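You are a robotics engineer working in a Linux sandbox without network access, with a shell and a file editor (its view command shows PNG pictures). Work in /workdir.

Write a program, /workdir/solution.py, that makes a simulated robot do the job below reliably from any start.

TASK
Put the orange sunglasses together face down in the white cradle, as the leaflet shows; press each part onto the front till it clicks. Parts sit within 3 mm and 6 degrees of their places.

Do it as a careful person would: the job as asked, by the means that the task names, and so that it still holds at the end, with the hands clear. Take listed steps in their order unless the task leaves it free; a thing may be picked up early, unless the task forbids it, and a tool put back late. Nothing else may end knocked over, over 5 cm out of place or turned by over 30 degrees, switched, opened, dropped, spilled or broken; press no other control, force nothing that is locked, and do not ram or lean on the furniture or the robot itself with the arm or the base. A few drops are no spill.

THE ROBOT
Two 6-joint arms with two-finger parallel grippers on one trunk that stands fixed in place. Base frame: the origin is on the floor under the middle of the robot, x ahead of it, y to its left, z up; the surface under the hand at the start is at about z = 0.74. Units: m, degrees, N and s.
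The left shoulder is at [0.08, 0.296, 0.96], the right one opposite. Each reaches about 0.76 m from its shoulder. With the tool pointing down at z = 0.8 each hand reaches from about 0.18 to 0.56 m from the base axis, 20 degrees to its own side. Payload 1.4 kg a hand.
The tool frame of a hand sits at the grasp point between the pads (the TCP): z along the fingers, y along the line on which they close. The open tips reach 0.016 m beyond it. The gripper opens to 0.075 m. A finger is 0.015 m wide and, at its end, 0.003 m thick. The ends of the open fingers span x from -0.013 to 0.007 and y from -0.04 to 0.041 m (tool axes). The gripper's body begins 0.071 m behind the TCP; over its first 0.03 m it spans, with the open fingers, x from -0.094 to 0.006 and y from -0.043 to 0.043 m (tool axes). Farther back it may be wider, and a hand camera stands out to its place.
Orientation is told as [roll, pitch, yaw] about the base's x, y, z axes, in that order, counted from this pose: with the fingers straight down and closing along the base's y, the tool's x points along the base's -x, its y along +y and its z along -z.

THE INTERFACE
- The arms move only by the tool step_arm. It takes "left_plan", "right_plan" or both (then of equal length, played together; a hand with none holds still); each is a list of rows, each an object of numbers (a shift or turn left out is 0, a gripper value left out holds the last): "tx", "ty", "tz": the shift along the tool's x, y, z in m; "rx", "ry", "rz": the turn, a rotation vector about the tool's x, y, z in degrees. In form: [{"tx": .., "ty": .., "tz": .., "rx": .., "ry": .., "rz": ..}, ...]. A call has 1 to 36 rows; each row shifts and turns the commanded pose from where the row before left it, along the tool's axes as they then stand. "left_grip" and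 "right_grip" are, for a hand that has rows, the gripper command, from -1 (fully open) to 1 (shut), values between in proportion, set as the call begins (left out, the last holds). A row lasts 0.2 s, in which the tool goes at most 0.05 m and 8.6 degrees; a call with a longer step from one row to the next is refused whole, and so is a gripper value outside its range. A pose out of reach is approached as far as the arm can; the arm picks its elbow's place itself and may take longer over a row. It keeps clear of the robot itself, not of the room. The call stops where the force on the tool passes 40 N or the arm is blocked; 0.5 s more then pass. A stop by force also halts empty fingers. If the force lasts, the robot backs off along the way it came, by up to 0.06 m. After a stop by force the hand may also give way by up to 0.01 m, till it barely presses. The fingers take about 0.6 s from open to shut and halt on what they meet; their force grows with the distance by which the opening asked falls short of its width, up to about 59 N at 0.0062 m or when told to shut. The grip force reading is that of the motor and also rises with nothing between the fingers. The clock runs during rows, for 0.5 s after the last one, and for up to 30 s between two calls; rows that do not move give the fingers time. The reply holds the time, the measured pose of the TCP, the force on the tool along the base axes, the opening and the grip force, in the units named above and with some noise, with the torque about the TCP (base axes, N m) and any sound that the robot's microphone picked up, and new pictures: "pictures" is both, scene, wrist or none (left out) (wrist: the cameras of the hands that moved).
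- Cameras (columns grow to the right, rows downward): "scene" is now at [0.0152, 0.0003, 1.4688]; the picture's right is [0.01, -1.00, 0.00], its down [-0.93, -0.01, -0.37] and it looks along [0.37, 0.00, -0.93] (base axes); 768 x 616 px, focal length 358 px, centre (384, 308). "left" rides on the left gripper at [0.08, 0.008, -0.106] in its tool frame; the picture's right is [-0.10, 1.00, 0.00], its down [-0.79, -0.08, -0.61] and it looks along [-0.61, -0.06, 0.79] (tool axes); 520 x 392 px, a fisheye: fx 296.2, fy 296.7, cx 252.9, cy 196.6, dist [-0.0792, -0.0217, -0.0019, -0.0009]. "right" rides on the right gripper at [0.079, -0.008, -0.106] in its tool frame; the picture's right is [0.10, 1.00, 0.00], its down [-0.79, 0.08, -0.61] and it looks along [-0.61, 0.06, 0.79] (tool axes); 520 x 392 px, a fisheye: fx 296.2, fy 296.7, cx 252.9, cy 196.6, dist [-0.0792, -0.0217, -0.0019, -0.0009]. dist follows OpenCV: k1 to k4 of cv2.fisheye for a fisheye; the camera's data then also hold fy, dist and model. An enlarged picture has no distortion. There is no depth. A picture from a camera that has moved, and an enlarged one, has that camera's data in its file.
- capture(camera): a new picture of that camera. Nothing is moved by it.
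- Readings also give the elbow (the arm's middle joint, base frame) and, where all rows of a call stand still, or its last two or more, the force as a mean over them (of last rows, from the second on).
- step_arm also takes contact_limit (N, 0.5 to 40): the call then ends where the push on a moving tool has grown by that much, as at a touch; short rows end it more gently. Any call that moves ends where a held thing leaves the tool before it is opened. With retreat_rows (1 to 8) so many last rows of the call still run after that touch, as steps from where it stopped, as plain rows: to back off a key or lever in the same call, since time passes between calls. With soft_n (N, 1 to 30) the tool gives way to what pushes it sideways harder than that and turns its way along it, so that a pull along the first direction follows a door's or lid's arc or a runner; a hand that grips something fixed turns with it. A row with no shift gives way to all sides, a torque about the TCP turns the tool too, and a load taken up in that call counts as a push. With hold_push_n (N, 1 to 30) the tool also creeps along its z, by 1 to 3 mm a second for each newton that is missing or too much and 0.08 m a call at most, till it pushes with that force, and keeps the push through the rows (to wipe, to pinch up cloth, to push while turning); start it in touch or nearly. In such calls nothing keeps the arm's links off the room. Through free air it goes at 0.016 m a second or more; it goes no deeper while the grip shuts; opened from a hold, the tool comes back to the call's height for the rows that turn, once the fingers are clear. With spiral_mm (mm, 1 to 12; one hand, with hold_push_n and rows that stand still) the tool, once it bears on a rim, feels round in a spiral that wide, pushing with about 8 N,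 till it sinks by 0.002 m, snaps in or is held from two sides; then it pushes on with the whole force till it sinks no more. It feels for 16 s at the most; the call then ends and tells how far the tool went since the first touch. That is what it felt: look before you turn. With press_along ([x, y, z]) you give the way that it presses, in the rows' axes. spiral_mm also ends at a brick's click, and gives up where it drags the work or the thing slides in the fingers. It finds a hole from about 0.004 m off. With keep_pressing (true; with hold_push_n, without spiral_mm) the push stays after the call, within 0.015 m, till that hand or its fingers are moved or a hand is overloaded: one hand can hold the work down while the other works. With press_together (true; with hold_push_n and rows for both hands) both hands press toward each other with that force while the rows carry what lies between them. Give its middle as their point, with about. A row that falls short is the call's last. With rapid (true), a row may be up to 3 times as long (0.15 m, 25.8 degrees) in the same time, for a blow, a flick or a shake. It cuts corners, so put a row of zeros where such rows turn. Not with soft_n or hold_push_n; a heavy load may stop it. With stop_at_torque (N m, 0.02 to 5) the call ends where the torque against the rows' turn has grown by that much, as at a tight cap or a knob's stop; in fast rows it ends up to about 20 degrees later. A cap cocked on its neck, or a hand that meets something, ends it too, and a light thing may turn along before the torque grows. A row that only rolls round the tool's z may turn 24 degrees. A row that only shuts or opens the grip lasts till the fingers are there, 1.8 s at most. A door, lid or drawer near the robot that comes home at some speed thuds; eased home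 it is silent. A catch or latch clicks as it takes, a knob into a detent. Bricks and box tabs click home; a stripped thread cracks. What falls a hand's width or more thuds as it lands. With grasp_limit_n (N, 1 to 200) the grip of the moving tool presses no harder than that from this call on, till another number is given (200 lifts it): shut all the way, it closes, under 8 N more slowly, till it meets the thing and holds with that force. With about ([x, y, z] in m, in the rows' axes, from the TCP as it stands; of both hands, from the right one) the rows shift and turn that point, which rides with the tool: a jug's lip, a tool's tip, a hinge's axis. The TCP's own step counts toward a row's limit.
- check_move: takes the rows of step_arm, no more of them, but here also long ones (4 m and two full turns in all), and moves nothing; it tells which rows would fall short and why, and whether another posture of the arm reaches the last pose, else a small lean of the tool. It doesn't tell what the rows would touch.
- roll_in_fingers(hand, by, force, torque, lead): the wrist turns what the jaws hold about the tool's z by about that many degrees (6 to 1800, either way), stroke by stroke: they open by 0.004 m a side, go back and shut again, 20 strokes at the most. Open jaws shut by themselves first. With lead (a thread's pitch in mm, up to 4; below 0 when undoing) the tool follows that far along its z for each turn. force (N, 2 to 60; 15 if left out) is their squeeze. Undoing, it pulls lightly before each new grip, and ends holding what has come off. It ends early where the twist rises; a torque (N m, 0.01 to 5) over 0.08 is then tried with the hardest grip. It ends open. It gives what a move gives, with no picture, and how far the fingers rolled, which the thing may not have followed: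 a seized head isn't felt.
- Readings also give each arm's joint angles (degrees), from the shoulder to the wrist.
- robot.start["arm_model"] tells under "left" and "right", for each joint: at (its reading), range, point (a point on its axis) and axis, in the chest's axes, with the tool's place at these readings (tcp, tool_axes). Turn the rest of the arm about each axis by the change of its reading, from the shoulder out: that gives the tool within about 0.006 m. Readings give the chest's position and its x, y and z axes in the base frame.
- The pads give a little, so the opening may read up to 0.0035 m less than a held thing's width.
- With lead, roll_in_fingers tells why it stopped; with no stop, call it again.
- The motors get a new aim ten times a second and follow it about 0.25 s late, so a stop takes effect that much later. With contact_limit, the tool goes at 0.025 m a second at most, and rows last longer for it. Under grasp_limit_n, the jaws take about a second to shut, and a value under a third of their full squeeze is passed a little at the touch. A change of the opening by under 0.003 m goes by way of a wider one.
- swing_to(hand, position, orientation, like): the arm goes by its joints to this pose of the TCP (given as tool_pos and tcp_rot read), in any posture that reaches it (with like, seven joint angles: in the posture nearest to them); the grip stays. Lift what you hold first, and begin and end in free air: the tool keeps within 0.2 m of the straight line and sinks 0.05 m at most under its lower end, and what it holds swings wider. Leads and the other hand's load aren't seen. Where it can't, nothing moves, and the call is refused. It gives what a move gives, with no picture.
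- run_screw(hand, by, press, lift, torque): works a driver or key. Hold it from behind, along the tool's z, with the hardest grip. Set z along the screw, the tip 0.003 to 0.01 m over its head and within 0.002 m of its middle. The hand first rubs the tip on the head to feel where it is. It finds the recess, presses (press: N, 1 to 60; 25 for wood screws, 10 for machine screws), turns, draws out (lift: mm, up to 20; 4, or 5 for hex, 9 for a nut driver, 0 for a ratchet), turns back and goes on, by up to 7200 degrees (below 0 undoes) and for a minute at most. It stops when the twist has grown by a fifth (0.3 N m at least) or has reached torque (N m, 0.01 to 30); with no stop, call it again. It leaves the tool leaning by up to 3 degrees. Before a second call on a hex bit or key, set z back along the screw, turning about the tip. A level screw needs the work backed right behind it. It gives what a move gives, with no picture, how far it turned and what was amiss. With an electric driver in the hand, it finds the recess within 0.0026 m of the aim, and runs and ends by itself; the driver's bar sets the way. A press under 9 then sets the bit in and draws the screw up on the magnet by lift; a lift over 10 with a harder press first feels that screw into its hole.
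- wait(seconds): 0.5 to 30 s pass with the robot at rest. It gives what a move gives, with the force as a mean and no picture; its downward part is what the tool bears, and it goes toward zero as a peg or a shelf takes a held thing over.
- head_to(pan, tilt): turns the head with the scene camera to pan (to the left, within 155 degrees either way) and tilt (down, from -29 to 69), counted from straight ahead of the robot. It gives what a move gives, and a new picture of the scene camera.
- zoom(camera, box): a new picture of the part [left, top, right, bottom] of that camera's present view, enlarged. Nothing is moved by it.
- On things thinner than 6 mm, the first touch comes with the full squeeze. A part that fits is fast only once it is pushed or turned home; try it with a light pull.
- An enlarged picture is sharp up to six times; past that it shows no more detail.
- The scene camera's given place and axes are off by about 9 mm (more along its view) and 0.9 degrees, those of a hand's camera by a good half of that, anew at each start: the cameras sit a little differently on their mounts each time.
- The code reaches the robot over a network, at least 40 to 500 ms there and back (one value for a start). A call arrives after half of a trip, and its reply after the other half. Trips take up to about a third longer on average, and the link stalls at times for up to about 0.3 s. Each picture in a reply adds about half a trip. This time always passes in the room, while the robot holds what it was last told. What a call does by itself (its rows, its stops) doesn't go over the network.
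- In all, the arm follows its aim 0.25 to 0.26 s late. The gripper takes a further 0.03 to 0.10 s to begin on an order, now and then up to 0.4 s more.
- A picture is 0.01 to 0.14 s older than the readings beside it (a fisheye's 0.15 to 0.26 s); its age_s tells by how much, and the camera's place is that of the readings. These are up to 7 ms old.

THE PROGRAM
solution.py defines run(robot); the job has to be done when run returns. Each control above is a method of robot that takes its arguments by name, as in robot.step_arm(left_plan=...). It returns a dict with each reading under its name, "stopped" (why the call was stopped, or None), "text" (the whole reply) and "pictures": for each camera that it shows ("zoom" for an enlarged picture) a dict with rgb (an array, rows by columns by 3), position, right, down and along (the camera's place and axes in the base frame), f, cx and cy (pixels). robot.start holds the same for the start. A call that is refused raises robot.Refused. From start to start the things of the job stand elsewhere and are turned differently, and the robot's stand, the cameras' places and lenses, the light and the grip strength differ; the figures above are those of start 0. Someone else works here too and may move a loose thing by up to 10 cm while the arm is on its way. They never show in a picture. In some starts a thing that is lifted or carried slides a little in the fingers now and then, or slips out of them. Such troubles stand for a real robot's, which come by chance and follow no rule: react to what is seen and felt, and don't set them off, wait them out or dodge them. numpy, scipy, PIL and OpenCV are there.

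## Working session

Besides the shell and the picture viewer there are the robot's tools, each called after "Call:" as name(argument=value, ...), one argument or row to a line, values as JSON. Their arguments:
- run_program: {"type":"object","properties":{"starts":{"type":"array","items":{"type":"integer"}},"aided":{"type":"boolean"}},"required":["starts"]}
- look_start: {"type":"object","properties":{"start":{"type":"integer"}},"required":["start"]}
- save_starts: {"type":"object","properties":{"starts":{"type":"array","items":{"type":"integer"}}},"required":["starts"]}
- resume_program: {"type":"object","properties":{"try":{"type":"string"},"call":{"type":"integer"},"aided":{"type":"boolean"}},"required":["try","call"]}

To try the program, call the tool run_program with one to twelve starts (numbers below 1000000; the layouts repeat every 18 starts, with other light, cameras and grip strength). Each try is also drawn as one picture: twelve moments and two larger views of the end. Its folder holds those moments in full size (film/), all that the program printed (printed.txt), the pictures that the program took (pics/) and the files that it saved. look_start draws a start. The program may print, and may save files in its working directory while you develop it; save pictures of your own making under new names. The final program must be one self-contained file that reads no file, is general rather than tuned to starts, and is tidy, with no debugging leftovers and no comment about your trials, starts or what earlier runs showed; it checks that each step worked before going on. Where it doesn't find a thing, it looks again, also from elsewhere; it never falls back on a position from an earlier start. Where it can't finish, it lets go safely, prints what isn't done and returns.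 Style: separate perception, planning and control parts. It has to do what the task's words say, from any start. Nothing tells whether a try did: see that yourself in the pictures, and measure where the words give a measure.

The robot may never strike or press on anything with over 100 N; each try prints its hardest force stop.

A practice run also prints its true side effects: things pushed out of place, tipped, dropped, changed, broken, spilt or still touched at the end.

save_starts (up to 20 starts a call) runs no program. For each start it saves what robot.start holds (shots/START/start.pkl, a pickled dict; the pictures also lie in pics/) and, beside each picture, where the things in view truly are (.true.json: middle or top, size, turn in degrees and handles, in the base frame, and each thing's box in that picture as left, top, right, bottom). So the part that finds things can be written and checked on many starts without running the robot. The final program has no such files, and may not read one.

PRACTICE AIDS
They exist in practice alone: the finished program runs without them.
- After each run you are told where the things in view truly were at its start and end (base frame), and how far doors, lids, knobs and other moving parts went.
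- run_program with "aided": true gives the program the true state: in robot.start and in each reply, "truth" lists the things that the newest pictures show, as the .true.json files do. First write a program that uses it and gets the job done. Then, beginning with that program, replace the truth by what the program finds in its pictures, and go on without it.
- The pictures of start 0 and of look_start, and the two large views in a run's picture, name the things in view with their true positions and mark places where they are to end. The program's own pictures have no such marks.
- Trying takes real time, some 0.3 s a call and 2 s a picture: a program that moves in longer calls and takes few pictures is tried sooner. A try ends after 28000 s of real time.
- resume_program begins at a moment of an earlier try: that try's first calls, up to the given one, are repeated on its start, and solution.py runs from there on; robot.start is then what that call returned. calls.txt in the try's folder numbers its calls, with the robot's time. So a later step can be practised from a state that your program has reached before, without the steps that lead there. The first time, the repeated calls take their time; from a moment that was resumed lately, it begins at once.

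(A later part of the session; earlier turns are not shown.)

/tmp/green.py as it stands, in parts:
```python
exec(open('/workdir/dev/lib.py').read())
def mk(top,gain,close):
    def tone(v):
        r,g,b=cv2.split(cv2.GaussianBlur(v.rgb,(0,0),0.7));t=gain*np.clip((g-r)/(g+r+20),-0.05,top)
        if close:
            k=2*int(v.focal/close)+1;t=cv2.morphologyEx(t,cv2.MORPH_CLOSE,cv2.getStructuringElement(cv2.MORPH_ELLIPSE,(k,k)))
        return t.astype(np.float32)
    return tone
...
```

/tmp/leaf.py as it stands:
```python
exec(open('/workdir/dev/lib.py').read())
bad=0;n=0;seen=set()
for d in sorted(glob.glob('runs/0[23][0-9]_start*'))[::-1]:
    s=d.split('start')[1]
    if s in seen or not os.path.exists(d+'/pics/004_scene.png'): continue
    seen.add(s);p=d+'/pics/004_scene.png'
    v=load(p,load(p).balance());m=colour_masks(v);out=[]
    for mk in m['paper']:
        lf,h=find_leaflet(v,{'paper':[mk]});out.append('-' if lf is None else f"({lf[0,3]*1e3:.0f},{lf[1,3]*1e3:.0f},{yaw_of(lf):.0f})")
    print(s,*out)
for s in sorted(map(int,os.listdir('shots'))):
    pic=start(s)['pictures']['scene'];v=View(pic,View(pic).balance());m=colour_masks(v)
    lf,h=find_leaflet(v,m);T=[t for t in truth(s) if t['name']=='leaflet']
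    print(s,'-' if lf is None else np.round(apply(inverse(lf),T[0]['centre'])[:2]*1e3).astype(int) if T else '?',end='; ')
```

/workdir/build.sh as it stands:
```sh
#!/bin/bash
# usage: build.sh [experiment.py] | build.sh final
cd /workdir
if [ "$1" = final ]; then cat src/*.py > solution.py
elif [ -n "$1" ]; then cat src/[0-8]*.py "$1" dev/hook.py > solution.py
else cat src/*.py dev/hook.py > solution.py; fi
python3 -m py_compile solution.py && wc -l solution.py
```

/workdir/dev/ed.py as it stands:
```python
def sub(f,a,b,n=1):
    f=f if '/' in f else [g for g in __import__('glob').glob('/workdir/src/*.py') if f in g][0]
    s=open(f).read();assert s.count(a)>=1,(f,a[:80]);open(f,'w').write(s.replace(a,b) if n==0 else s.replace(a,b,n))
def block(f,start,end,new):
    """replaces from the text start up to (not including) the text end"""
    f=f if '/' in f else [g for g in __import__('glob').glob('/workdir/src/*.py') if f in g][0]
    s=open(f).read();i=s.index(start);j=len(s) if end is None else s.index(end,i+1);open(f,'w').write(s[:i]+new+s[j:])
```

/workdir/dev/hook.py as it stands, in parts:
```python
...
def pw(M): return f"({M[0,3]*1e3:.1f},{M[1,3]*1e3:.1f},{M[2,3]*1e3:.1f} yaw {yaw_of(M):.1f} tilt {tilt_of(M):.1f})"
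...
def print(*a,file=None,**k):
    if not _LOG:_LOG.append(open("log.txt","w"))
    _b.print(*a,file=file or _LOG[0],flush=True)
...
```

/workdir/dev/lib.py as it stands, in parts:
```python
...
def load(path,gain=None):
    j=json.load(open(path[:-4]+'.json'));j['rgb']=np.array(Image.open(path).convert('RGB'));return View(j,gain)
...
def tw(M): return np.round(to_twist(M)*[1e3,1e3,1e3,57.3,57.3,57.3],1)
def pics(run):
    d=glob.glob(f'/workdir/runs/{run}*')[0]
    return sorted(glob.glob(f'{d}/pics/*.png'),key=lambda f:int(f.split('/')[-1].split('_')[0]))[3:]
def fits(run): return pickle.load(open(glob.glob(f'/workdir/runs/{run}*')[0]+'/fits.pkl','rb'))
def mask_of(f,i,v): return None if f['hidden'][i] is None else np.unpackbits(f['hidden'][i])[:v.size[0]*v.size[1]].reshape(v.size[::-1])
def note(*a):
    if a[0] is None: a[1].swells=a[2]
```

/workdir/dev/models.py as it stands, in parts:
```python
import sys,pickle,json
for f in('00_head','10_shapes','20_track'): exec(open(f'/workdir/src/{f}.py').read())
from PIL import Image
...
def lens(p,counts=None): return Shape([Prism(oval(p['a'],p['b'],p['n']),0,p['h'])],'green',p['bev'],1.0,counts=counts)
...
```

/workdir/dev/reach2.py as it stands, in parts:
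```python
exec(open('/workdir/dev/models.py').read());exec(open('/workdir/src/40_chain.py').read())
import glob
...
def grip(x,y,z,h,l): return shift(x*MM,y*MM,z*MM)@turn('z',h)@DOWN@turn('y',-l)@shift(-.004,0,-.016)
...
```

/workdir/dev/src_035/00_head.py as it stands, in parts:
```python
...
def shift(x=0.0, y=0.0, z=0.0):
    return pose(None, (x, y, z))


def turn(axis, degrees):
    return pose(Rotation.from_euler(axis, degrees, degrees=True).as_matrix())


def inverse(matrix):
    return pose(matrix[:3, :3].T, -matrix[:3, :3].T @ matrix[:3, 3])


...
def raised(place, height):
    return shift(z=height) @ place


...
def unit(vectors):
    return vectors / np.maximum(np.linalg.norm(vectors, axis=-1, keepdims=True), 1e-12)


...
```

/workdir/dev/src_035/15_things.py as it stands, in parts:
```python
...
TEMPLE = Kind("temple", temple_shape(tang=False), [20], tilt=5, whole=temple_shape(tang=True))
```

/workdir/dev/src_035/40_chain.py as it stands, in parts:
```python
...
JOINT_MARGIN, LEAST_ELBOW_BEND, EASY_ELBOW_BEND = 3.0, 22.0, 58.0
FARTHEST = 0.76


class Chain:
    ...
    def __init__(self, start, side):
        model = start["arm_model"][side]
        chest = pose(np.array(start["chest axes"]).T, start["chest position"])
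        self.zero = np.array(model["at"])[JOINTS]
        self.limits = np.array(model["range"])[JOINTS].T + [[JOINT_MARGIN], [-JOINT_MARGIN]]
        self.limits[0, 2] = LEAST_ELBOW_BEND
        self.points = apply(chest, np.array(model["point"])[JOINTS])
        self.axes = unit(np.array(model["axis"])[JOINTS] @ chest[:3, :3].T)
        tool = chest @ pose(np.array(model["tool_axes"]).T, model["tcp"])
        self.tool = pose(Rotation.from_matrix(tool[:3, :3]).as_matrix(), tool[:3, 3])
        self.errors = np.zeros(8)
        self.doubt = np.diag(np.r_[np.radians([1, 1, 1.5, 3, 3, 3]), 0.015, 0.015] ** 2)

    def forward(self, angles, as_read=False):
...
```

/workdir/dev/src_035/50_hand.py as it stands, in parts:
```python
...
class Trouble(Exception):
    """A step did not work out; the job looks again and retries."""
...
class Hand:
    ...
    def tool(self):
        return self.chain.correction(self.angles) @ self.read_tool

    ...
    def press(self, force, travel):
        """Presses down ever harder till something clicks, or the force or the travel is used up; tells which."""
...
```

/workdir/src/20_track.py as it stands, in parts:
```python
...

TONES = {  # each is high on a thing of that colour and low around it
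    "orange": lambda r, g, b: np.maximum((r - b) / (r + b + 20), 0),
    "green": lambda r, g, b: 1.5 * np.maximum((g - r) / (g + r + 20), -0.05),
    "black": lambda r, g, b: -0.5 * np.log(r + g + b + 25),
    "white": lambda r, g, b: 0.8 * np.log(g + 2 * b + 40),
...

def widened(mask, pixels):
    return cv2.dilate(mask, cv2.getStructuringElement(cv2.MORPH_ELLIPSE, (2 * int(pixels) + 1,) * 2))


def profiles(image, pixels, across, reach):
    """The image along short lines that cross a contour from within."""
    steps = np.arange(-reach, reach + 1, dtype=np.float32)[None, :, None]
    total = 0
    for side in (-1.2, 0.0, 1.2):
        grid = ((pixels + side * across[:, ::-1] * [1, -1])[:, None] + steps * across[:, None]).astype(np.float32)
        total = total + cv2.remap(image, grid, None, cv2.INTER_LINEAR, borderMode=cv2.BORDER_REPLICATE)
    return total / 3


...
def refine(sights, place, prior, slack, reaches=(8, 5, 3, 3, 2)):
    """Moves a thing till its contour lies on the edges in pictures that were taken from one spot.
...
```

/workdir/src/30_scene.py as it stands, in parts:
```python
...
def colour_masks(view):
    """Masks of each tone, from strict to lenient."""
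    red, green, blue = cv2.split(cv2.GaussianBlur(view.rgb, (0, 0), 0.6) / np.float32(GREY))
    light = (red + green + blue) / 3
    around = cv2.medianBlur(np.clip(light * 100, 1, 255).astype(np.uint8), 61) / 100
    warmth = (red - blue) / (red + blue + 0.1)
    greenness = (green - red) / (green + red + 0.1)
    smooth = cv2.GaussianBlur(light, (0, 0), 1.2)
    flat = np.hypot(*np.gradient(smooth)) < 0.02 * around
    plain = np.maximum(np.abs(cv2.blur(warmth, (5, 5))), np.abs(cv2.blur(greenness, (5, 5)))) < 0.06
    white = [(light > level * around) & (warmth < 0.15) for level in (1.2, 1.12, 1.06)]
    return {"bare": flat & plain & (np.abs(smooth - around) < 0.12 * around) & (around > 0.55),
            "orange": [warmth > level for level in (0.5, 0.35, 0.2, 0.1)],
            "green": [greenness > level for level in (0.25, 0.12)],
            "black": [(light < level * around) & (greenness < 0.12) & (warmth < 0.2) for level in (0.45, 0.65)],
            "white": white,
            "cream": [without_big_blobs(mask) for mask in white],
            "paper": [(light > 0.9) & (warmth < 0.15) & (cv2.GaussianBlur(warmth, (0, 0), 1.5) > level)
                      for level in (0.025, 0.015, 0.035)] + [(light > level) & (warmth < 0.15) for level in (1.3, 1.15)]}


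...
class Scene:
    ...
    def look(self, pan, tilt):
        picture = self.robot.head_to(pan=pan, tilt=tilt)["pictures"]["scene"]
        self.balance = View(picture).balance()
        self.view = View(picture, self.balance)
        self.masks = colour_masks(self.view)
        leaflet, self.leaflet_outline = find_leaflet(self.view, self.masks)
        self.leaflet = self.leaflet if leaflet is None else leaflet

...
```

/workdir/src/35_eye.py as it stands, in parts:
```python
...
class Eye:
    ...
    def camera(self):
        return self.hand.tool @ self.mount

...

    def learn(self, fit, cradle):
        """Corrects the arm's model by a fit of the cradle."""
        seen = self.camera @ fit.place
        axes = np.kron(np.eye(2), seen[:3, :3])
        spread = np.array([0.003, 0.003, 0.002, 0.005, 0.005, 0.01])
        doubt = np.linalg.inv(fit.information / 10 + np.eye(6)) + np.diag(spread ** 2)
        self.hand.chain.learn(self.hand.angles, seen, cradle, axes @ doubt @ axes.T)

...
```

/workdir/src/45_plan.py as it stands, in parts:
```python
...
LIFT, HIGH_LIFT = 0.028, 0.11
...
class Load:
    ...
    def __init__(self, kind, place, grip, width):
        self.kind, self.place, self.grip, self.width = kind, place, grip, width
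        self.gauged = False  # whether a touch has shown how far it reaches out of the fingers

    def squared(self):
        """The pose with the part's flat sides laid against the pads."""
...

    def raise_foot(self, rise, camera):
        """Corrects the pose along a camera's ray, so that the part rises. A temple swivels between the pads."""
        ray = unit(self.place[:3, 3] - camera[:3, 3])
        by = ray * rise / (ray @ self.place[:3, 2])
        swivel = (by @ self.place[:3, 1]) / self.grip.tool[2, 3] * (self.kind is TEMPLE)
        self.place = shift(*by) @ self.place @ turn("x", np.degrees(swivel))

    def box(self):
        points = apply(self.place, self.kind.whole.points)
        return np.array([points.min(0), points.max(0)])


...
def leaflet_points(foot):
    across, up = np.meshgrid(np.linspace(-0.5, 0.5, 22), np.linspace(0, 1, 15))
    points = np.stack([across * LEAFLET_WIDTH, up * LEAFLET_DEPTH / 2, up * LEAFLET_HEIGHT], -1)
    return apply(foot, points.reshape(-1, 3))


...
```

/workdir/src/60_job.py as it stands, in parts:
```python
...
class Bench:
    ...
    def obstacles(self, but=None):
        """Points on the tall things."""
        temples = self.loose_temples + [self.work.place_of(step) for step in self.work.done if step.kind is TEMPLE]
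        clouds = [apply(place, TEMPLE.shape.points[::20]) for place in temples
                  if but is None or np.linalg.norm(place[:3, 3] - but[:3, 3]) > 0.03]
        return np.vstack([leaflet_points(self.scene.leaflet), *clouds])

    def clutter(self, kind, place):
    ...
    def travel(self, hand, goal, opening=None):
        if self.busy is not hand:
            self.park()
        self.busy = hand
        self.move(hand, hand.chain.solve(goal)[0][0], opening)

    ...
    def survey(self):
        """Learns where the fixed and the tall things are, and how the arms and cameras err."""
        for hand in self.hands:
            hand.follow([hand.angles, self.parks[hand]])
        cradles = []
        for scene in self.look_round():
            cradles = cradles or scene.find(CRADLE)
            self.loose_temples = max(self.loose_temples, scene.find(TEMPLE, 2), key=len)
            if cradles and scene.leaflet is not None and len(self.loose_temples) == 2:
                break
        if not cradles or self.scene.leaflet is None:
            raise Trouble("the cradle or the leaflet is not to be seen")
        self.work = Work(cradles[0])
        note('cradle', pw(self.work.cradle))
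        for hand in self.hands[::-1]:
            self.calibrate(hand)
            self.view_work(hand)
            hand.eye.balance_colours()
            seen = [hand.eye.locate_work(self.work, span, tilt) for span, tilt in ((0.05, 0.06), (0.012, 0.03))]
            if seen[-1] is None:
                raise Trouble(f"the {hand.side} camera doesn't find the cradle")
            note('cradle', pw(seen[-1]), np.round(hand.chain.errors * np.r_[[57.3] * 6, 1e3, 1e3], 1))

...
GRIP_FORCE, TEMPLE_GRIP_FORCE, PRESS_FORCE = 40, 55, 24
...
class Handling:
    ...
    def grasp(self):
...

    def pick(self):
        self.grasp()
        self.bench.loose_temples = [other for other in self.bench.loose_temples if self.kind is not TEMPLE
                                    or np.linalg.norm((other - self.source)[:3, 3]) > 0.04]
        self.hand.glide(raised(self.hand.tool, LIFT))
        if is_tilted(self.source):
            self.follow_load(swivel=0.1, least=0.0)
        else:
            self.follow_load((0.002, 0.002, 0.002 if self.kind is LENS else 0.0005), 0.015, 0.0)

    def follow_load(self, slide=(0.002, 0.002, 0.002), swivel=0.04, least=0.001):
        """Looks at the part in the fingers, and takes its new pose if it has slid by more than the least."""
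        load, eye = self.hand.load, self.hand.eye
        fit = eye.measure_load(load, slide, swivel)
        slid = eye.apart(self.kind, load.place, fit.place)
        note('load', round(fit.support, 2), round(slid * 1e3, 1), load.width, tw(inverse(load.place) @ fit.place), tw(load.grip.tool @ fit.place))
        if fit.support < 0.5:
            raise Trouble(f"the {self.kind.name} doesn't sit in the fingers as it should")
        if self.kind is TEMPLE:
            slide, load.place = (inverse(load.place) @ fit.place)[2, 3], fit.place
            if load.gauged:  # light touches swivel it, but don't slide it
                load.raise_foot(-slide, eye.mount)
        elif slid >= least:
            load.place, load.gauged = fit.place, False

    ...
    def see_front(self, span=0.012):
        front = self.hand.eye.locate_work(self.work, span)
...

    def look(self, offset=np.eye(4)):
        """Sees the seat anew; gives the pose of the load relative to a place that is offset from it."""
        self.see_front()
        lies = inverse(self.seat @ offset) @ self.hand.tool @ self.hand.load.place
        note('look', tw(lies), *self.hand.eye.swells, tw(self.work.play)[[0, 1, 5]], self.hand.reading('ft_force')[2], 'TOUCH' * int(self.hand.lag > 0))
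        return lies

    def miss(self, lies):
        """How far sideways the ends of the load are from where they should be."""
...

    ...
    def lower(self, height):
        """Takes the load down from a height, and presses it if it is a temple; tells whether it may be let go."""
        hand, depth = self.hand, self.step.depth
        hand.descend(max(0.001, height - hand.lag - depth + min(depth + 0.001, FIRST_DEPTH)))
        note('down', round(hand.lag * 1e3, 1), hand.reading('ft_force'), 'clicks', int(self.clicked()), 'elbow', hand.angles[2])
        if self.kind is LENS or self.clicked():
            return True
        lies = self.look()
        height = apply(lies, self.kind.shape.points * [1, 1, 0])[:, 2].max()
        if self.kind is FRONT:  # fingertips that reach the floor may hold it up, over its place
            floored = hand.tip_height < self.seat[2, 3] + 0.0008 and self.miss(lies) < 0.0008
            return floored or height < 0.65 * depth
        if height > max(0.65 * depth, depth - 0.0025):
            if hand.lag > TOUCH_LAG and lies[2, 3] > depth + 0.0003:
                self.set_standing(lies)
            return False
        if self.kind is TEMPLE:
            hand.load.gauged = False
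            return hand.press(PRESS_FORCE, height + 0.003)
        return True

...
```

```bash
cd /workdir; cat > /tmp/tem.py <<'EOF'
exec(open('/workdir/dev/lib.py').read())
import re
rows=[]
for d in sorted(glob.glob('runs/0[23][0-9]_start*')):
    if int(d[5:8])<25 or not os.path.exists(d+'/fits.pkl') or not os.path.exists(d+'/log.txt'): continue
    F=pickle.load(open(d+'/fits.pkl','rb'));P=pics(d.split('/')[1]);cur=None
    for l in open(d+'/log.txt'):
        m=re.match(r'\[(\d+) f(\d+) p(\d+)\] (.*)',l)
        if not m: continue
        t=m[4]
        if t.startswith('=='): cur=dict(head=t,fits=[],slide=0) if 'temple' in t else None
        elif cur is None: continue
        elif t.startswith('locate'): cur['fits'].append(int(m[2]))
        elif t.startswith('gauged'):
            G=float(t.split()[1]);out=[];r=[G]
            for i in (cur['fits'][0],cur['fits'][1],cur['fits'][-1]):
                f=F[i];v=load(P[int(f['tags'][0][1:])],f['gain'][0]);h=mask_of(f,0,v)
                g=refine([(TEMPLE.shape,v,h)],f['place'],f['place'],[.02,.02,.01,.04,.02,.02],(48,32,16,8,5,3,3,2))
                e=tw(inverse(f['place'])@g.place);out.append(f"{f['support']:.2f}>{g.support:.2f} dz{e[2]:5.1f} p{e[3]:4.1f}");r.append(e[2])
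            print(d[5:],cur['head'][3:35].ljust(32),f'G{G:5.1f}',' | '.join(out));rows.append(r);cur=None
a=np.array(rows);print(a.mean(0).round(1),a.std(0).round(1),(a[:,1:]-a[:,:1]).std(0).round(1))
EOF
time python3 /tmp/tem.py; sed -i "s/^V={.*/V={'a':mk(.12,3.5,300,-.05),'b':mk(.12,3.5,5,-.05),'c':mk(.12,3.5,7,-.05),'d':mk(.12,3.5,5,-.03),'e':mk(.12,3.5,7,-.03),'f':mk(.15,3,7,-.02)}/; s/def mk(top,gain,close)/def mk(top,gain,close,lo)/; s/,-0.05,top)/,lo,top)/; s/k=2\*int(v.focal\/close)+1/k=2*int(v.focal\/close)+1 if close>20 else close/" /tmp/green.py; python3 /tmp/green.py
```

```text
025_start24 left temple left lean 25 heading G  4.3 0.89>0.92 dz -0.1 p-1.0 | 0.85>0.86 dz -2.1 p-1.7 | 0.88>0.93 dz -4.6 p 0.3
025_start24 right temple right lean 25 headi G -1.4 0.94>0.96 dz -3.7 p-1.1 | 0.98>0.91 dz -2.6 p-0.8 | 0.90>0.96 dz -8.3 p-0.9
025_start25 left temple right lean 55 headin G -0.3 0.96>0.98 dz -1.1 p 0.4 | 0.93>0.97 dz -1.7 p 0.6 | 0.98>0.98 dz -4.2 p-0.0
025_start25 right temple right lean 30 headi G -0.7 1.00>1.00 dz -4.1 p-1.4 | 0.99>1.00 dz -2.5 p-0.9 | 1.00>1.00 dz -4.8 p-0.2
025_start26 left temple right lean 30 headin G -2.0 1.00>1.00 dz -2.8 p-1.1 | 0.98>0.98 dz -2.7 p-1.1 | 1.00>1.00 dz -7.2 p-0.1
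025_start26 right temple right lean 10 headi G -2.2 0.96>0.93 dz -5.1 p-0.7 | 0.98>0.98 dz -2.9 p-0.5 | 1.00>1.00 dz -3.0 p-0.4
025_start38 left temple right lean 35 headin G -1.3 0.79>0.82 dz  0.1 p 0.2 | 0.84>0.97 dz -1.3 p-0.9 | 0.97>0.98 dz -3.1 p-0.1
025_start38 right temple right lean 15 headi G -1.0 0.96>0.97 dz -3.0 p-0.5 | 0.99>0.99 dz -3.9 p-0.6 | 0.99>0.99 dz -3.4 p-0.8
025_start40 left temple left lean 45 heading G  4.6 0.98>0.98 dz  3.5 p-1.3 | 0.91>0.94 dz  5.1 p-0.9 | 0.99>1.00 dz -0.6 p 0.1
025_start40 right temple right lean 20 headi G  8.2 1.00>1.00 dz -2.8 p-0.7 | 0.91>0.92 dz -3.6 p-0.8 | 1.00>1.00 dz -7.2 p-1.1
026_start27 left temple right lean 30 headin G -1.1 0.85>0.87 dz -2.1 p-1.0 | 0.97>0.97 dz -2.6 p-1.1 | 0.87>0.94 dz -7.6 p 0.2
026_start27 right temple right lean 10 headi G -3.7 0.81>0.81 dz -7.4 p-0.7 | 0.75>0.76 dz -5.3 p-0.6 | 0.84>0.82 dz -5.0 p-1.8
026_start28 left temple right lean 40 headin G -1.6 0.98>0.99 dz -1.4 p-0.7 | 0.94>0.94 dz -1.1 p-0.5 | 0.94>0.99 dz -5.1 p 0.3
026_start28 right temple right lean 25 headi G -2.2 0.91>0.92 dz -3.7 p-1.0 | 0.92>0.91 dz -4.5 p-1.5 | 0.76>0.95 dz -9.6 p 0.9
027_start58 left temple left lean 45 heading G 14.4 0.94>0.95 dz  2.6 p-1.1 | 0.95>0.99 dz  4.1 p-0.7 | 0.94>0.92 dz -4.2 p-0.5
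028_start58 left temple left lean 45 heading G -1.1 0.98>0.98 dz -0.2 p-0.6 | 0.99>1.00 dz -0.4 p-0.5 | 0.96>0.96 dz -6.3 p-0.2
028_start58 right temple right lean 20 headi G -2.7 1.00>1.00 dz -4.8 p-1.1 | 0.89>0.89 dz -3.0 p-0.7 | 0.99>0.97 dz -4.1 p-0.5
028_start7 left temple right lean 55 headin G -0.5 0.96>0.96 dz  0.0 p 0.3 | 0.99>0.99 dz  0.1 p 0.4 | 1.00>1.00 dz -2.2 p 0.2
028_start7 right temple right lean 30 headi G -0.3 1.00>1.00 dz -3.3 p-1.2 | 0.99>1.00 dz -1.3 p-0.5 | 0.96>0.97 dz -4.7 p 0.1
029_start29 left temple left lean 35 heading G -0.1 0.56>0.64 dz  0.3 p 0.1 | 0.65>0.91 dz -1.0 p-0.6 | 0.98>1.00 dz -2.3 p 0.1
029_start29 right temple right lean 20 headi G -1.8 0.91>0.91 dz -4.1 p-1.0 | 0.91>0.87 dz -4.0 p-1.0 | 0.99>0.98 dz -5.1 p-1.2
029_start30 left temple right lean 30 headin G -2.2 1.00>1.00 dz -3.6 p-1.5 | 0.97>0.97 dz -3.8 p-1.6 | 0.87>0.96 dz-10.3 p 0.3
029_start30 right temple right lean 10 headi G -7.6 0.88>0.86 dz -8.5 p-1.1 | 0.75>0.79 dz -6.4 p-0.8 | 0.73>0.69 dz -2.0 p-0.8
029_start31 left temple right lean 35 headin G -1.2 0.73>0.75 dz  0.4 p 0.4 | 0.75>0.72 dz -0.7 p-0.3 | 0.77>0.76 dz -0.9 p 0.5
029_start33 left temple right lean 40 headin G -0.9 1.00>1.00 dz -0.5 p-0.4 | 1.00>1.00 dz -0.1 p-0.0 | 1.00>1.00 dz -3.5 p 0.3
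029_start33 right temple right lean 15 headi G -2.0 0.96>0.96 dz -3.7 p-0.6 | 0.94>0.95 dz -3.1 p-0.5 | 0.97>0.98 dz -2.7 p-0.5
030_start31 left temple right lean 35 headin G -1.8 0.75>0.72 dz  0.9 p 0.5 | 0.72>0.74 dz -0.1 p-0.2 | 0.79>0.89 dz -4.7 p 1.1
030_start31 right temple right lean 15 headi G  1.2 1.00>1.00 dz -2.1 p-0.4 | 0.91>0.91 dz -1.8 p-0.3 | 0.99>0.99 dz -2.2 p-0.4
030_start32 left temple left lean 25 heading G -0.8 1.00>1.00 dz -1.9 p-0.7 | 1.00>1.00 dz -2.0 p-0.7 | 1.00>1.00 dz -2.8 p-0.0
030_start32 right temple right lean 30 headi G -3.2 0.94>0.97 dz -3.0 p-1.1 | 1.00>1.00 dz -3.4 p-1.4 | 1.00>1.00 dz -2.6 p-0.8
030_start34 left temple left lean 10 heading G -3.8 0.84>0.86 dz -2.7 p-0.4 | 0.87>0.86 dz -3.3 p-0.5 | 0.92>0.94 dz  0.2 p 0.1
030_start34 right temple right lean 20 headi G -1.9 0.86>0.86 dz -4.9 p-1.2 | 0.88>0.91 dz -4.4 p-1.1 | 0.97>0.96 dz -6.2 p-1.8
031_start35 left temple left lean 30 heading G  0.7 1.00>1.00 dz -2.5 p-1.2 | 1.00>1.00 dz -2.4 p-1.1 | 0.97>0.95 dz -6.8 p 0.1
031_start35 right temple right lean 10 headi G -1.5 0.86>0.74 dz  0.4 p-4.3 | 0.71>0.71 dz -6.2 p-0.7 | 0.71>0.72 dz -3.6 p-1.4
031_start36 left temple right lean 50 headin G -1.9 0.99>0.99 dz -0.1 p-0.1 | 1.00>1.00 dz  0.1 p 0.1 | 1.00>1.00 dz -5.6 p 0.4
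031_start36 right temple right lean 20 headi G -4.4 0.90>0.91 dz -4.4 p-1.0 | 0.91>0.97 dz -3.6 p-0.9 | 0.99>0.97 dz -6.2 p 0.7
031_start39 left temple right lean 55 headin G -0.5 0.99>0.99 dz -0.1 p-0.4 | 1.00>1.00 dz -0.1 p-0.3 | 1.00>1.00 dz -4.3 p-0.4
031_start39 right temple right lean 25 headi G -0.4 1.00>1.00 dz -3.2 p-0.8 | 0.97>0.93 dz -3.1 p-0.9 | 0.98>0.99 dz -7.6 p 0.7
031_start43 left temple right lean 55 headin G -0.4 1.00>1.00 dz  0.1 p 0.5 | 1.00>1.00 dz  0.1 p 0.8 | 0.95>0.95 dz -1.9 p 0.0
031_start43 right temple right lean 30 headi G -1.3 1.00>1.00 dz -1.8 p-0.7 | 0.99>1.00 dz -1.8 p-0.8 | 1.00>1.00 dz -3.6 p-0.6
035_start56 left temple right lean 35 headin G -1.6 0.61>0.71 dz  0.4 p 0.4 | 0.65>0.86 dz  0.1 p-0.1 | 0.91>0.96 dz -6.3 p 0.8
035_start56 right temple right lean 15 headi G -1.5 1.00>1.00 dz -3.5 p-0.6 | 0.99>0.99 dz -1.7 p-0.3 | 0.99>0.99 dz -0.1 p-0.0
035_start59 left temple right lean 40 headin G -1.4 0.99>0.99 dz -1.0 p-0.7 | 1.00>1.00 dz -0.7 p-0.5 | 0.98>0.98 dz -5.4 p 0.1
035_start59 right temple right lean 15 headi G -4.4 0.89>0.87 dz -4.8 p-0.8 | 0.82>0.78 dz -3.8 p-0.7 | 0.75>0.80 dz -8.0 p-1.7
035_start60 left temple left lean 20 heading G -1.2 0.80>0.81 dz -2.1 p-0.7 | 0.77>0.76 dz -3.5 p-1.0 | 0.91>0.89 dz -2.5 p-0.8
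035_start60 right temple right lean 35 headi G -0.1 1.00>1.00 dz -1.0 p-0.5 | 0.99>0.99 dz -0.8 p-0.5 | 0.96>0.99 dz -6.0 p 0.4
035_start62 left temple right lean 30 headin G -2.6 1.00>1.00 dz -2.7 p-1.1 | 0.98>0.99 dz -2.6 p-1.1 | 0.99>0.99 dz -7.2 p-0.2
035_start62 right temple right lean 10 headi G -4.7 0.92>0.92 dz -2.6 p-0.4 | 0.98>0.98 dz -4.0 p-0.6 | 0.96>0.99 dz -5.0 p-1.7
035_start63 left temple right lean 30 headin G -1.1 0.96>1.00 dz -2.9 p-1.2 | 1.00>1.00 dz -2.4 p-1.2 | 0.93>0.94 dz -5.6 p 0.3
035_start63 right temple right lean 10 headi G -5.4 0.85>0.86 dz -3.0 p-0.6 | 0.84>0.85 dz -1.4 p-0.3 | 0.88>0.92 dz -3.9 p-1.7
035_start70 left temple left lean 10 heading G  2.8 0.76>0.79 dz -7.2 p-1.0 | 0.80>0.82 dz -2.6 p-0.5 | 0.97>0.95 dz -0.9 p 0.1
035_start70 right temple right lean 20 headi G -7.4 0.91>0.91 dz -4.7 p-1.0 | 0.88>0.94 dz -4.0 p-0.9 | 1.00>1.00 dz -6.1 p-0.5
036_start73 left temple right lean 10 headin G -1.8 0.91>0.94 dz -6.1 p-0.9 | 0.76>0.81 dz -6.6 p-0.8 | 0.82>0.88 dz -2.3 p-1.3
036_start73 right temple right lean 10 headi G -1.6 0.95>0.94 dz -5.4 p-0.8 | 0.81>0.83 dz -7.0 p-0.7 | 0.90>0.97 dz -4.6 p-2.0
036_start76 left temple left lean 45 heading G -2.1 0.96>0.95 dz -0.3 p-0.6 | 0.94>0.92 dz -0.2 p-0.3 | 1.00>0.99 dz -4.6 p 0.6
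036_start76 right temple right lean 20 headi G -2.7 1.00>1.00 dz -5.0 p-1.3 | 0.99>1.00 dz -4.5 p-1.2 | 0.97>0.96 dz -6.4 p-0.3
036_start82 left temple right lean 40 headin G -1.3 1.00>1.00 dz -0.4 p-0.3 | 0.98>0.98 dz -0.1 p-0.1 | 1.00>1.00 dz -3.6 p 0.5
036_start82 right temple right lean 20 headi G -3.1 1.00>1.00 dz -3.1 p-0.9 | 0.99>1.00 dz -2.5 p-0.7 | 0.98>0.99 dz -3.9 p 0.2
036_start83 left temple left lean 35 heading G  1.6 0.79>0.95 dz -0.4 p-0.3 | 0.97>1.00 dz -1.0 p-0.5 | 1.00>1.00 dz -3.4 p 0.6
036_start83 right temple right lean 20 headi G-10.1 0.94>0.96 dz -4.8 p-1.3 | 0.86>0.86 dz -5.0 p-1.3 | 0.98>1.00 dz-10.5 p-1.6
036_start86 left temple left lean 25 heading G -0.5 1.00>1.00 dz -1.4 p-0.5 | 1.00>1.00 dz -2.1 p-0.7 | 0.98>0.97 dz -3.7 p 0.3
036_start86 right temple right lean 30 headi G  0.0 0.85>0.95 dz -0.5 p-0.3 | 0.98>1.00 dz -2.0 p-1.0 | 0.98>0.97 dz -5.7 p-0.0
[-1.2 -2.4 -2.3 -4.6] [3.3 2.3 2.2 2.3] [3.  2.8 3.7]
165
a [0.65 0.78 0.91 0.96] 0.924 dz [-0.2 -0.2  0.   0.3  1.7]
b [0.65 0.78 0.91 0.96] 0.924 dz [-0.2 -0.2  0.   0.3  1.7]
c [0.65 0.77 0.91 0.95] 0.924 dz [-0.2 -0.2  0.   0.3  1.7]
d [0.66 0.78 0.91 0.96] 0.925 dz [-0.3 -0.2  0.   0.3  1.7]
e [0.66 0.77 0.91 0.96] 0.925 dz [-0.3 -0.2  0.   0.3  1.7]
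f [0.65 0.77 0.89 0.94] 0.916 dz [-0.3 -0.2  0.   0.3  1.7]
('035_start62', 80, 698) 0.65/-1.7 0.65/-1.7 0.65/-1.7 0.65/-1.7 0.65/-1.7 0.56/-1.1
('035_start70', 138, 1074) 0.68/2.4 0.68/2.4 0.68/2.4 0.76/1.9 0.76/2.1 0.72/1.7
('036_start83', 86, 663) 0.79/2.1 0.79/2.1 0.78/2.2 0.81/2.2 0.77/2.2 0.73/2.2
('036_start83', 87, 926) 0.94/2.4 0.94/2.4 0.94/2.4 0.93/2.4 0.94/2.4 0.90/2.4
('036_start83', 88, 851) 0.94/1.5 0.94/1.5 0.94/1.5 0.94/1.5 0.94/1.5 0.93/1.5
('036_start83', 89, 847) 0.95/1.7 0.95/1.7 0.95/1.7 0.96/1.7 0.96/1.7 0.94/1.7
('036_start83', 90, 843) 0.94/1.6 0.94/1.6 0.94/1.6 0.95/1.6 0.94/1.6 0.91/1.6
('036_start83', 91, 841) 0.71/1.1 0.71/1.1 0.71/1.1 0.74/1.1 0.74/1.1 0.75/1.1
real	0m16.649s
user	0m13.270s
sys	0m3.046s
```

```bash
cd /workdir; cat > /tmp/e9.py <<'EOF'
exec(open('/workdir/dev/ed.py').read())
sub('20_track','''TONES = {  #''','''def greenness(red, green, _):
    """Levels off early, and bridges thin highlights, so that a lens's dull edge counts as lens."""
    return cv2.morphologyEx(3.5 * np.clip((green - red) / (green + red + 20), -0.03, 0.12), cv2.MORPH_CLOSE, disc(2))


def disc(radius):
    return cv2.getStructuringElement(cv2.MORPH_ELLIPSE, (2 * int(radius) + 1,) * 2)


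def widened(mask, pixels):
    return cv2.dilate(mask, disc(pixels))


TONES = {  #''')
block('20_track','''def widened(mask, pixels):
    return cv2.dilate(mask, cv2.getS''','def profiles(','')
sub('20_track','''    "green": lambda r, g, b: 1.5 * np.maximum((g - r) / (g + r + 20), -0.05),
''','''    "green": greenness,
''')
s=open('/workdir/src/30_scene.py').read().replace('greenness','verdure');open('/workdir/src/30_scene.py','w').write(s)
sub('30_scene',''' + [(light > level) & (warmth < 0.15) for level in (1.3, 1.15)]}''','}')
# temple: swivel only what was seen to slide
sub('45_plan','''        self.gauged = False  # whether a touch has shown how far it reaches out of the fingers
''','''        self.gauged = False  # whether a touch has shown how far it reaches out of the fingers
        self.slid = 0.0  # how far a temple has seemed to slide up since it was gripped or gauged
''')
block('45_plan','    def raise_foot(','    def box(','''    def raise_foot(self, rise, camera):
        """Corrects the pose along a camera's ray, so that the part rises.

        As far as that takes back a seeming slide, the part has swivelled between the pads instead.
        """
        ray = unit(self.place[:3, 3] - camera[:3, 3])
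        ray /= ray @ self.place[:3, 2]
        swivel = np.median([0, rise, -self.slid]) * (ray @ self.place[:3, 1]) / self.grip.tool[2, 3]
        self.place, self.slid = shift(*ray * rise) @ self.place @ turn("x", np.degrees(swivel)), 0.0

''')
sub('60_job','''            slide, load.place = (inverse(load.place) @ fit.place)[2, 3], fit.place
            if load.gauged:  # light touches swivel it, but don't slide it
                load.raise_foot(-slide, eye.mount)
''','''            load.slid, load.place = load.slid + (inverse(load.place) @ fit.place)[2, 3], fit.place
            if load.gauged:  # light touches swivel it, but don't slide it
                load.raise_foot(-load.slid, eye.mount)
''')
sub('40_chain','''        self.doubt = np.diag(np.r_[np.radians([1, 1, 1.5, 3, 3, 3]), 0.015, 0.015] ** 2)
''','''        self.doubt = FIRST_DOUBT
''')
sub('40_chain','''FARTHEST = 0.76
''','''FARTHEST = 0.76
FIRST_DOUBT = np.diag(np.r_[np.radians([1, 1, 1.5, 3, 3, 3]), 0.015, 0.015] ** 2)
''')
sub('40_chain','''    def learn(self''','''    def reconsider(self):
        """Lets the next sighting count for more than the earlier ones."""
        self.doubt = self.doubt + FIRST_DOUBT / 4

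    def learn(self''')
sub('60_job','''    def pick(self):
        self.grasp()
''','''    def rehearse(self):
        """Sees the cradle from where the part will be put in, as the arm errs differently in each posture."""
        self.bench.travel(self.hand, raised(self.seat @ self.grip.tool, LIFT), self.grip.opening)
        self.hand.chain.reconsider()
        with suppress(Unseen):
            self.see_front()

    def pick(self):
        if self.kind is TEMPLE:  # its own picture tells too little of its height
            self.rehearse()
        self.grasp()
''')
sub('60_job','''            return hand.press(PRESS_FORCE, height + 0.003)
''','''            if not hand.press(PRESS_FORCE, height + 0.005):  # a tang that is well in would lift the front
                lies = self.look()
                return self.miss(lies) < 0.004 and lies[2, 3] < 0.5 * depth
''')
sub('60_job','''            self.see_front()

    def pick''','''            self.see_front()
        note('rehearse', *self.hand.eye.swells)

    def pick''')
EOF
python3 /tmp/e9.py; ./build.sh; python3 /tmp/leaf.py | head -27 | cut -c1-80 | grep -c '^[0-9]* ('
```

```text
2213 solution.py
27
```

```bash
cd /workdir; cat > /tmp/e10.py <<'EOF'
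exec(open('/workdir/dev/ed.py').read())
sub('60_job','''        return np.vstack([leaflet_points(self.scene.leaflet), *clouds])
''','''        leaflet = np.zeros((0, 3)) if self.scene.leaflet is None else leaflet_points(self.scene.leaflet)
        return np.vstack([leaflet, *clouds])
''')
sub('60_job','''        if not cradles or self.scene.leaflet is None:
            raise Trouble("the cradle or the leaflet is not to be seen")
''','''        if not cradles:
            raise Trouble("the cradle is not to be seen")
''')
sub('60_job',"note('cradle', pw(self.work.cradle))","note('cradle', pw(self.work.cradle), self.scene.leaflet is not None and pw(self.scene.leaflet))")
EOF
python3 /tmp/e10.py; ./build.sh
```

```text
2214 solution.py
```

Call:
run_program(
  starts=[84,87,83,1057,1005],
)

```text
start 84: the program ran to its end; ended at 957 s after 451 calls; force stops 0; side effects: none; picture: runs/040_start84/film.png
truly, at the start (base frame, m): frame front middle [0.446, 0.255, 0.771], turned -122.0 degrees; sun lens middle [0.277, 0.285, 0.766], turned -94.0 degrees; sun lens middle [0.271, 0.195, 0.766], turned -94.0 degrees; nose pad middle [0.22, -0.011, 0.746], turned 178.0 degrees; brow bar middle [0.476, -0.071, 0.746], turned -128.0 degrees; temple arm middle [0.37, -0.153, 0.82], turned -86.0 degrees; temple arm middle [0.374, -0.213, 0.82], turned -86.0 degrees; lens holder middle [0.274, 0.24, 0.752], turned -94.0 degrees; frame rest middle [0.443, 0.256, 0.752], turned -122.0 degrees; temple holder middle [0.381, -0.182, 0.75], turned -86.0 degrees; leaflet middle [0.659, 0.125, 0.873], turned -95.0 degrees
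truly, at the end (base frame, m): frame front middle [0.36, 0.051, 0.769], turned -90.0 degrees; sun lens middle [0.357, 0.017, 0.767], turned 91.0 degrees; sun lens middle [0.357, 0.086, 0.767], turned 90.0 degrees; nose pad middle [0.362, 0.051, 0.773], turned -90.0 degrees; brow bar middle [0.383, 0.051, 0.773], turned -90.0 degrees; temple arm middle [0.363, 0.119, 0.836], turned -91.0 degrees; temple arm middle [0.363, -0.016, 0.836], turned -91.0 degrees; lens holder middle [0.274, 0.24, 0.752], turned -94.0 degrees; head block middle [0.317, 0.8, 0.766], turned -90.0 degrees; frame rest middle [0.443, 0.256, 0.752], turned -122.0 degrees; temple bar middle [0.385, 0.78, 0.748], turned -90.0 degrees; temple holder middle [0.381, -0.182, 0.75], turned -86.0 degrees; temple bar middle [0.439, 0.78, 0.748], turned -90.0 degrees; temple bar middle [0.493, 0.78, 0.748], turned -90.0 degrees

start 87: the program ran to its end; ended at 669 s after 351 calls; force stops 0; side effects: none; picture: runs/040_start87/film.png
truly, at the start (base frame, m): frame front middle [0.537, 0.211, 0.771], turned -93.0 degrees; sun lens middle [0.391, 0.308, 0.766], turned -114.0 degrees; sun lens middle [0.354, 0.225, 0.766], turned -114.0 degrees; nose pad middle [0.323, 0.124, 0.746], turned 19.0 degrees; brow bar middle [0.295, -0.02, 0.746], turned -145.0 degrees; temple arm middle [0.499, -0.115, 0.82], turned -73.0 degrees; temple arm middle [0.517, -0.172, 0.82], turned -73.0 degrees; lens holder middle [0.373, 0.266, 0.752], turned -114.0 degrees; frame rest middle [0.534, 0.211, 0.752], turned -93.0 degrees; leaflet middle [0.713, 0.04, 0.873], turned -91.0 degrees; temple holder middle [0.516, -0.141, 0.75], turned -73.0 degrees
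truly, at the end (base frame, m): frame front middle [0.409, 0.05, 0.769], turned -90.0 degrees; sun lens middle [0.406, 0.015, 0.767], turned 90.0 degrees; sun lens middle [0.407, 0.084, 0.767], turned 89.0 degrees; nose pad middle [0.412, 0.05, 0.773], turned -90.0 degrees; brow bar middle [0.432, 0.049, 0.773], turned 90.0 degrees; temple arm middle [0.413, 0.117, 0.836], turned -91.0 degrees; temple arm middle [0.412, -0.018, 0.836], turned -90.0 degrees; lens holder middle [0.373, 0.266, 0.752], turned -114.0 degrees; temple bar middle [0.489, 0.78, 0.748], turned -90.0 degrees

start 83: the program ran to its end; ended at 775 s after 390 calls; force stops 0; side effects: none; picture: runs/040_start83/film.png
truly, at the start (base frame, m): frame front middle [0.528, 0.248, 0.771], turned -90.0 degrees; sun lens middle [0.424, 0.413, 0.766], turned -99.0 degrees; sun lens middle [0.41, 0.324, 0.766], turned -99.0 degrees; nose pad middle [0.554, 0.13, 0.746], turned 43.0 degrees; brow bar middle [0.322, 0.237, 0.746], turned -169.0 degrees; temple arm middle [0.498, -0.07, 0.82], turned -108.0 degrees; temple arm middle [0.479, -0.127, 0.82], turned -108.0 degrees; lens holder middle [0.417, 0.369, 0.752], turned -99.0 degrees; frame rest middle [0.525, 0.248, 0.752], turned -90.0 degrees; temple holder middle [0.497, -0.102, 0.75], turned -108.0 degrees
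truly, at the end (base frame, m): frame front middle [0.411, 0.1, 0.769], turned -89.0 degrees; sun lens middle [0.408, 0.066, 0.767], turned 91.0 degrees; sun lens middle [0.407, 0.135, 0.767], turned -90.0 degrees; nose pad middle [0.413, 0.1, 0.773], turned -90.0 degrees; brow bar middle [0.434, 0.101, 0.773], turned 90.0 degrees; temple arm middle [0.413, 0.168, 0.836], turned -89.0 degrees; temple arm middle [0.414, 0.033, 0.836], turned -90.0 degrees; lens holder middle [0.417, 0.369, 0.752], turned -99.0 degrees

start 1057: the program ran to its end; ended at 872 s after 423 calls; force stops 0; side effects: none; picture: runs/040_start1057/film.png
truly, at the start (base frame, m): frame front middle [0.519, 0.207, 0.771], turned -80.0 degrees; sun lens middle [0.361, 0.191, 0.766], turned -127.0 degrees; sun lens middle [0.306, 0.119, 0.766], turned -127.0 degrees; nose pad middle [0.345, -0.06, 0.746], turned -49.0 degrees; brow bar middle [0.661, -0.301, 0.746], turned 27.0 degrees; temple arm middle [0.492, -0.185, 0.82], turned -100.0 degrees; temple arm middle [0.481, -0.244, 0.82], turned -100.0 degrees; lens holder middle [0.334, 0.155, 0.752], turned -127.0 degrees; frame rest middle [0.516, 0.207, 0.752], turned -80.0 degrees; temple holder middle [0.495, -0.216, 0.75], turned -100.0 degrees
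truly, at the end (base frame, m): frame front middle [0.46, 0.001, 0.769], turned -90.0 degrees; sun lens middle [0.456, -0.034, 0.767], turned 89.0 degrees; sun lens middle [0.457, 0.035, 0.767], turned 90.0 degrees; nose pad middle [0.462, 0.001, 0.773], turned -90.0 degrees; brow bar middle [0.483, 0.001, 0.773], turned 90.0 degrees; temple arm middle [0.463, 0.068, 0.836], turned -90.0 degrees; temple arm middle [0.462, -0.067, 0.836], turned -90.0 degrees; temple bar middle [0.485, 0.73, 0.748], turned -90.0 degrees; tier beam middle [0.362, 0.829, 0.752], turned -90.0 degrees; lens holder middle [0.334, 0.155, 0.752], turned -127.0 degrees; temple holder middle [0.492, -0.216, 0.75], turned -104.0 degrees; temple bar middle [0.539, 0.73, 0.748], turned -90.0 degrees

start 1005: the program ran to its end; ended at 796 s after 343 calls; force stops 0; side effects: none; picture: runs/040_start1005/film.png
truly, at the start (base frame, m): frame front middle [0.537, 0.211, 0.771], turned -93.0 degrees; sun lens middle [0.391, 0.308, 0.766], turned -114.0 degrees; sun lens middle [0.354, 0.225, 0.766], turned -114.0 degrees; nose pad middle [0.323, 0.124, 0.746], turned 19.0 degrees; brow bar middle [0.295, -0.02, 0.746], turned -145.0 degrees; temple arm middle [0.499, -0.115, 0.82], turned -72.0 degrees; temple arm middle [0.517, -0.172, 0.82], turned -72.0 degrees; lens holder middle [0.373, 0.267, 0.752], turned -114.0 degrees; head block middle [0.367, 0.8, 0.766], turned -90.0 degrees; temple bar middle [0.435, 0.78, 0.748], turned -90.0 degrees; temple holder middle [0.516, -0.14, 0.75], turned -72.0 degrees; temple bar middle [0.489, 0.78, 0.748], turned -90.0 degrees; tier beam middle [0.312, 0.879, 0.752], turned -90.0 degrees
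truly, at the end (base frame, m): frame front middle [0.41, 0.051, 0.769], turned -91.0 degrees; sun lens middle [0.406, 0.016, 0.767], turned 91.0 degrees; sun lens middle [0.407, 0.085, 0.767], turned -92.0 degrees; nose pad middle [0.412, 0.051, 0.773], turned -90.0 degrees; brow bar middle [0.433, 0.05, 0.773], turned 89.0 degrees; temple arm middle [0.413, 0.118, 0.836], turned -91.0 degrees; temple arm middle [0.412, -0.017, 0.836], turned -90.0 degrees; lens holder middle [0.373, 0.267, 0.752], turned -114.0 degrees; temple bar middle [0.489, 0.78, 0.748], turned -90.0 degrees
```

```bash
cd /workdir; python3 dev/brief.py 037 | cut -c1-330; grep -h rehearse runs/037*/log.txt
```

```text
grep: runs/037*/log.txt: No such file or directory
```

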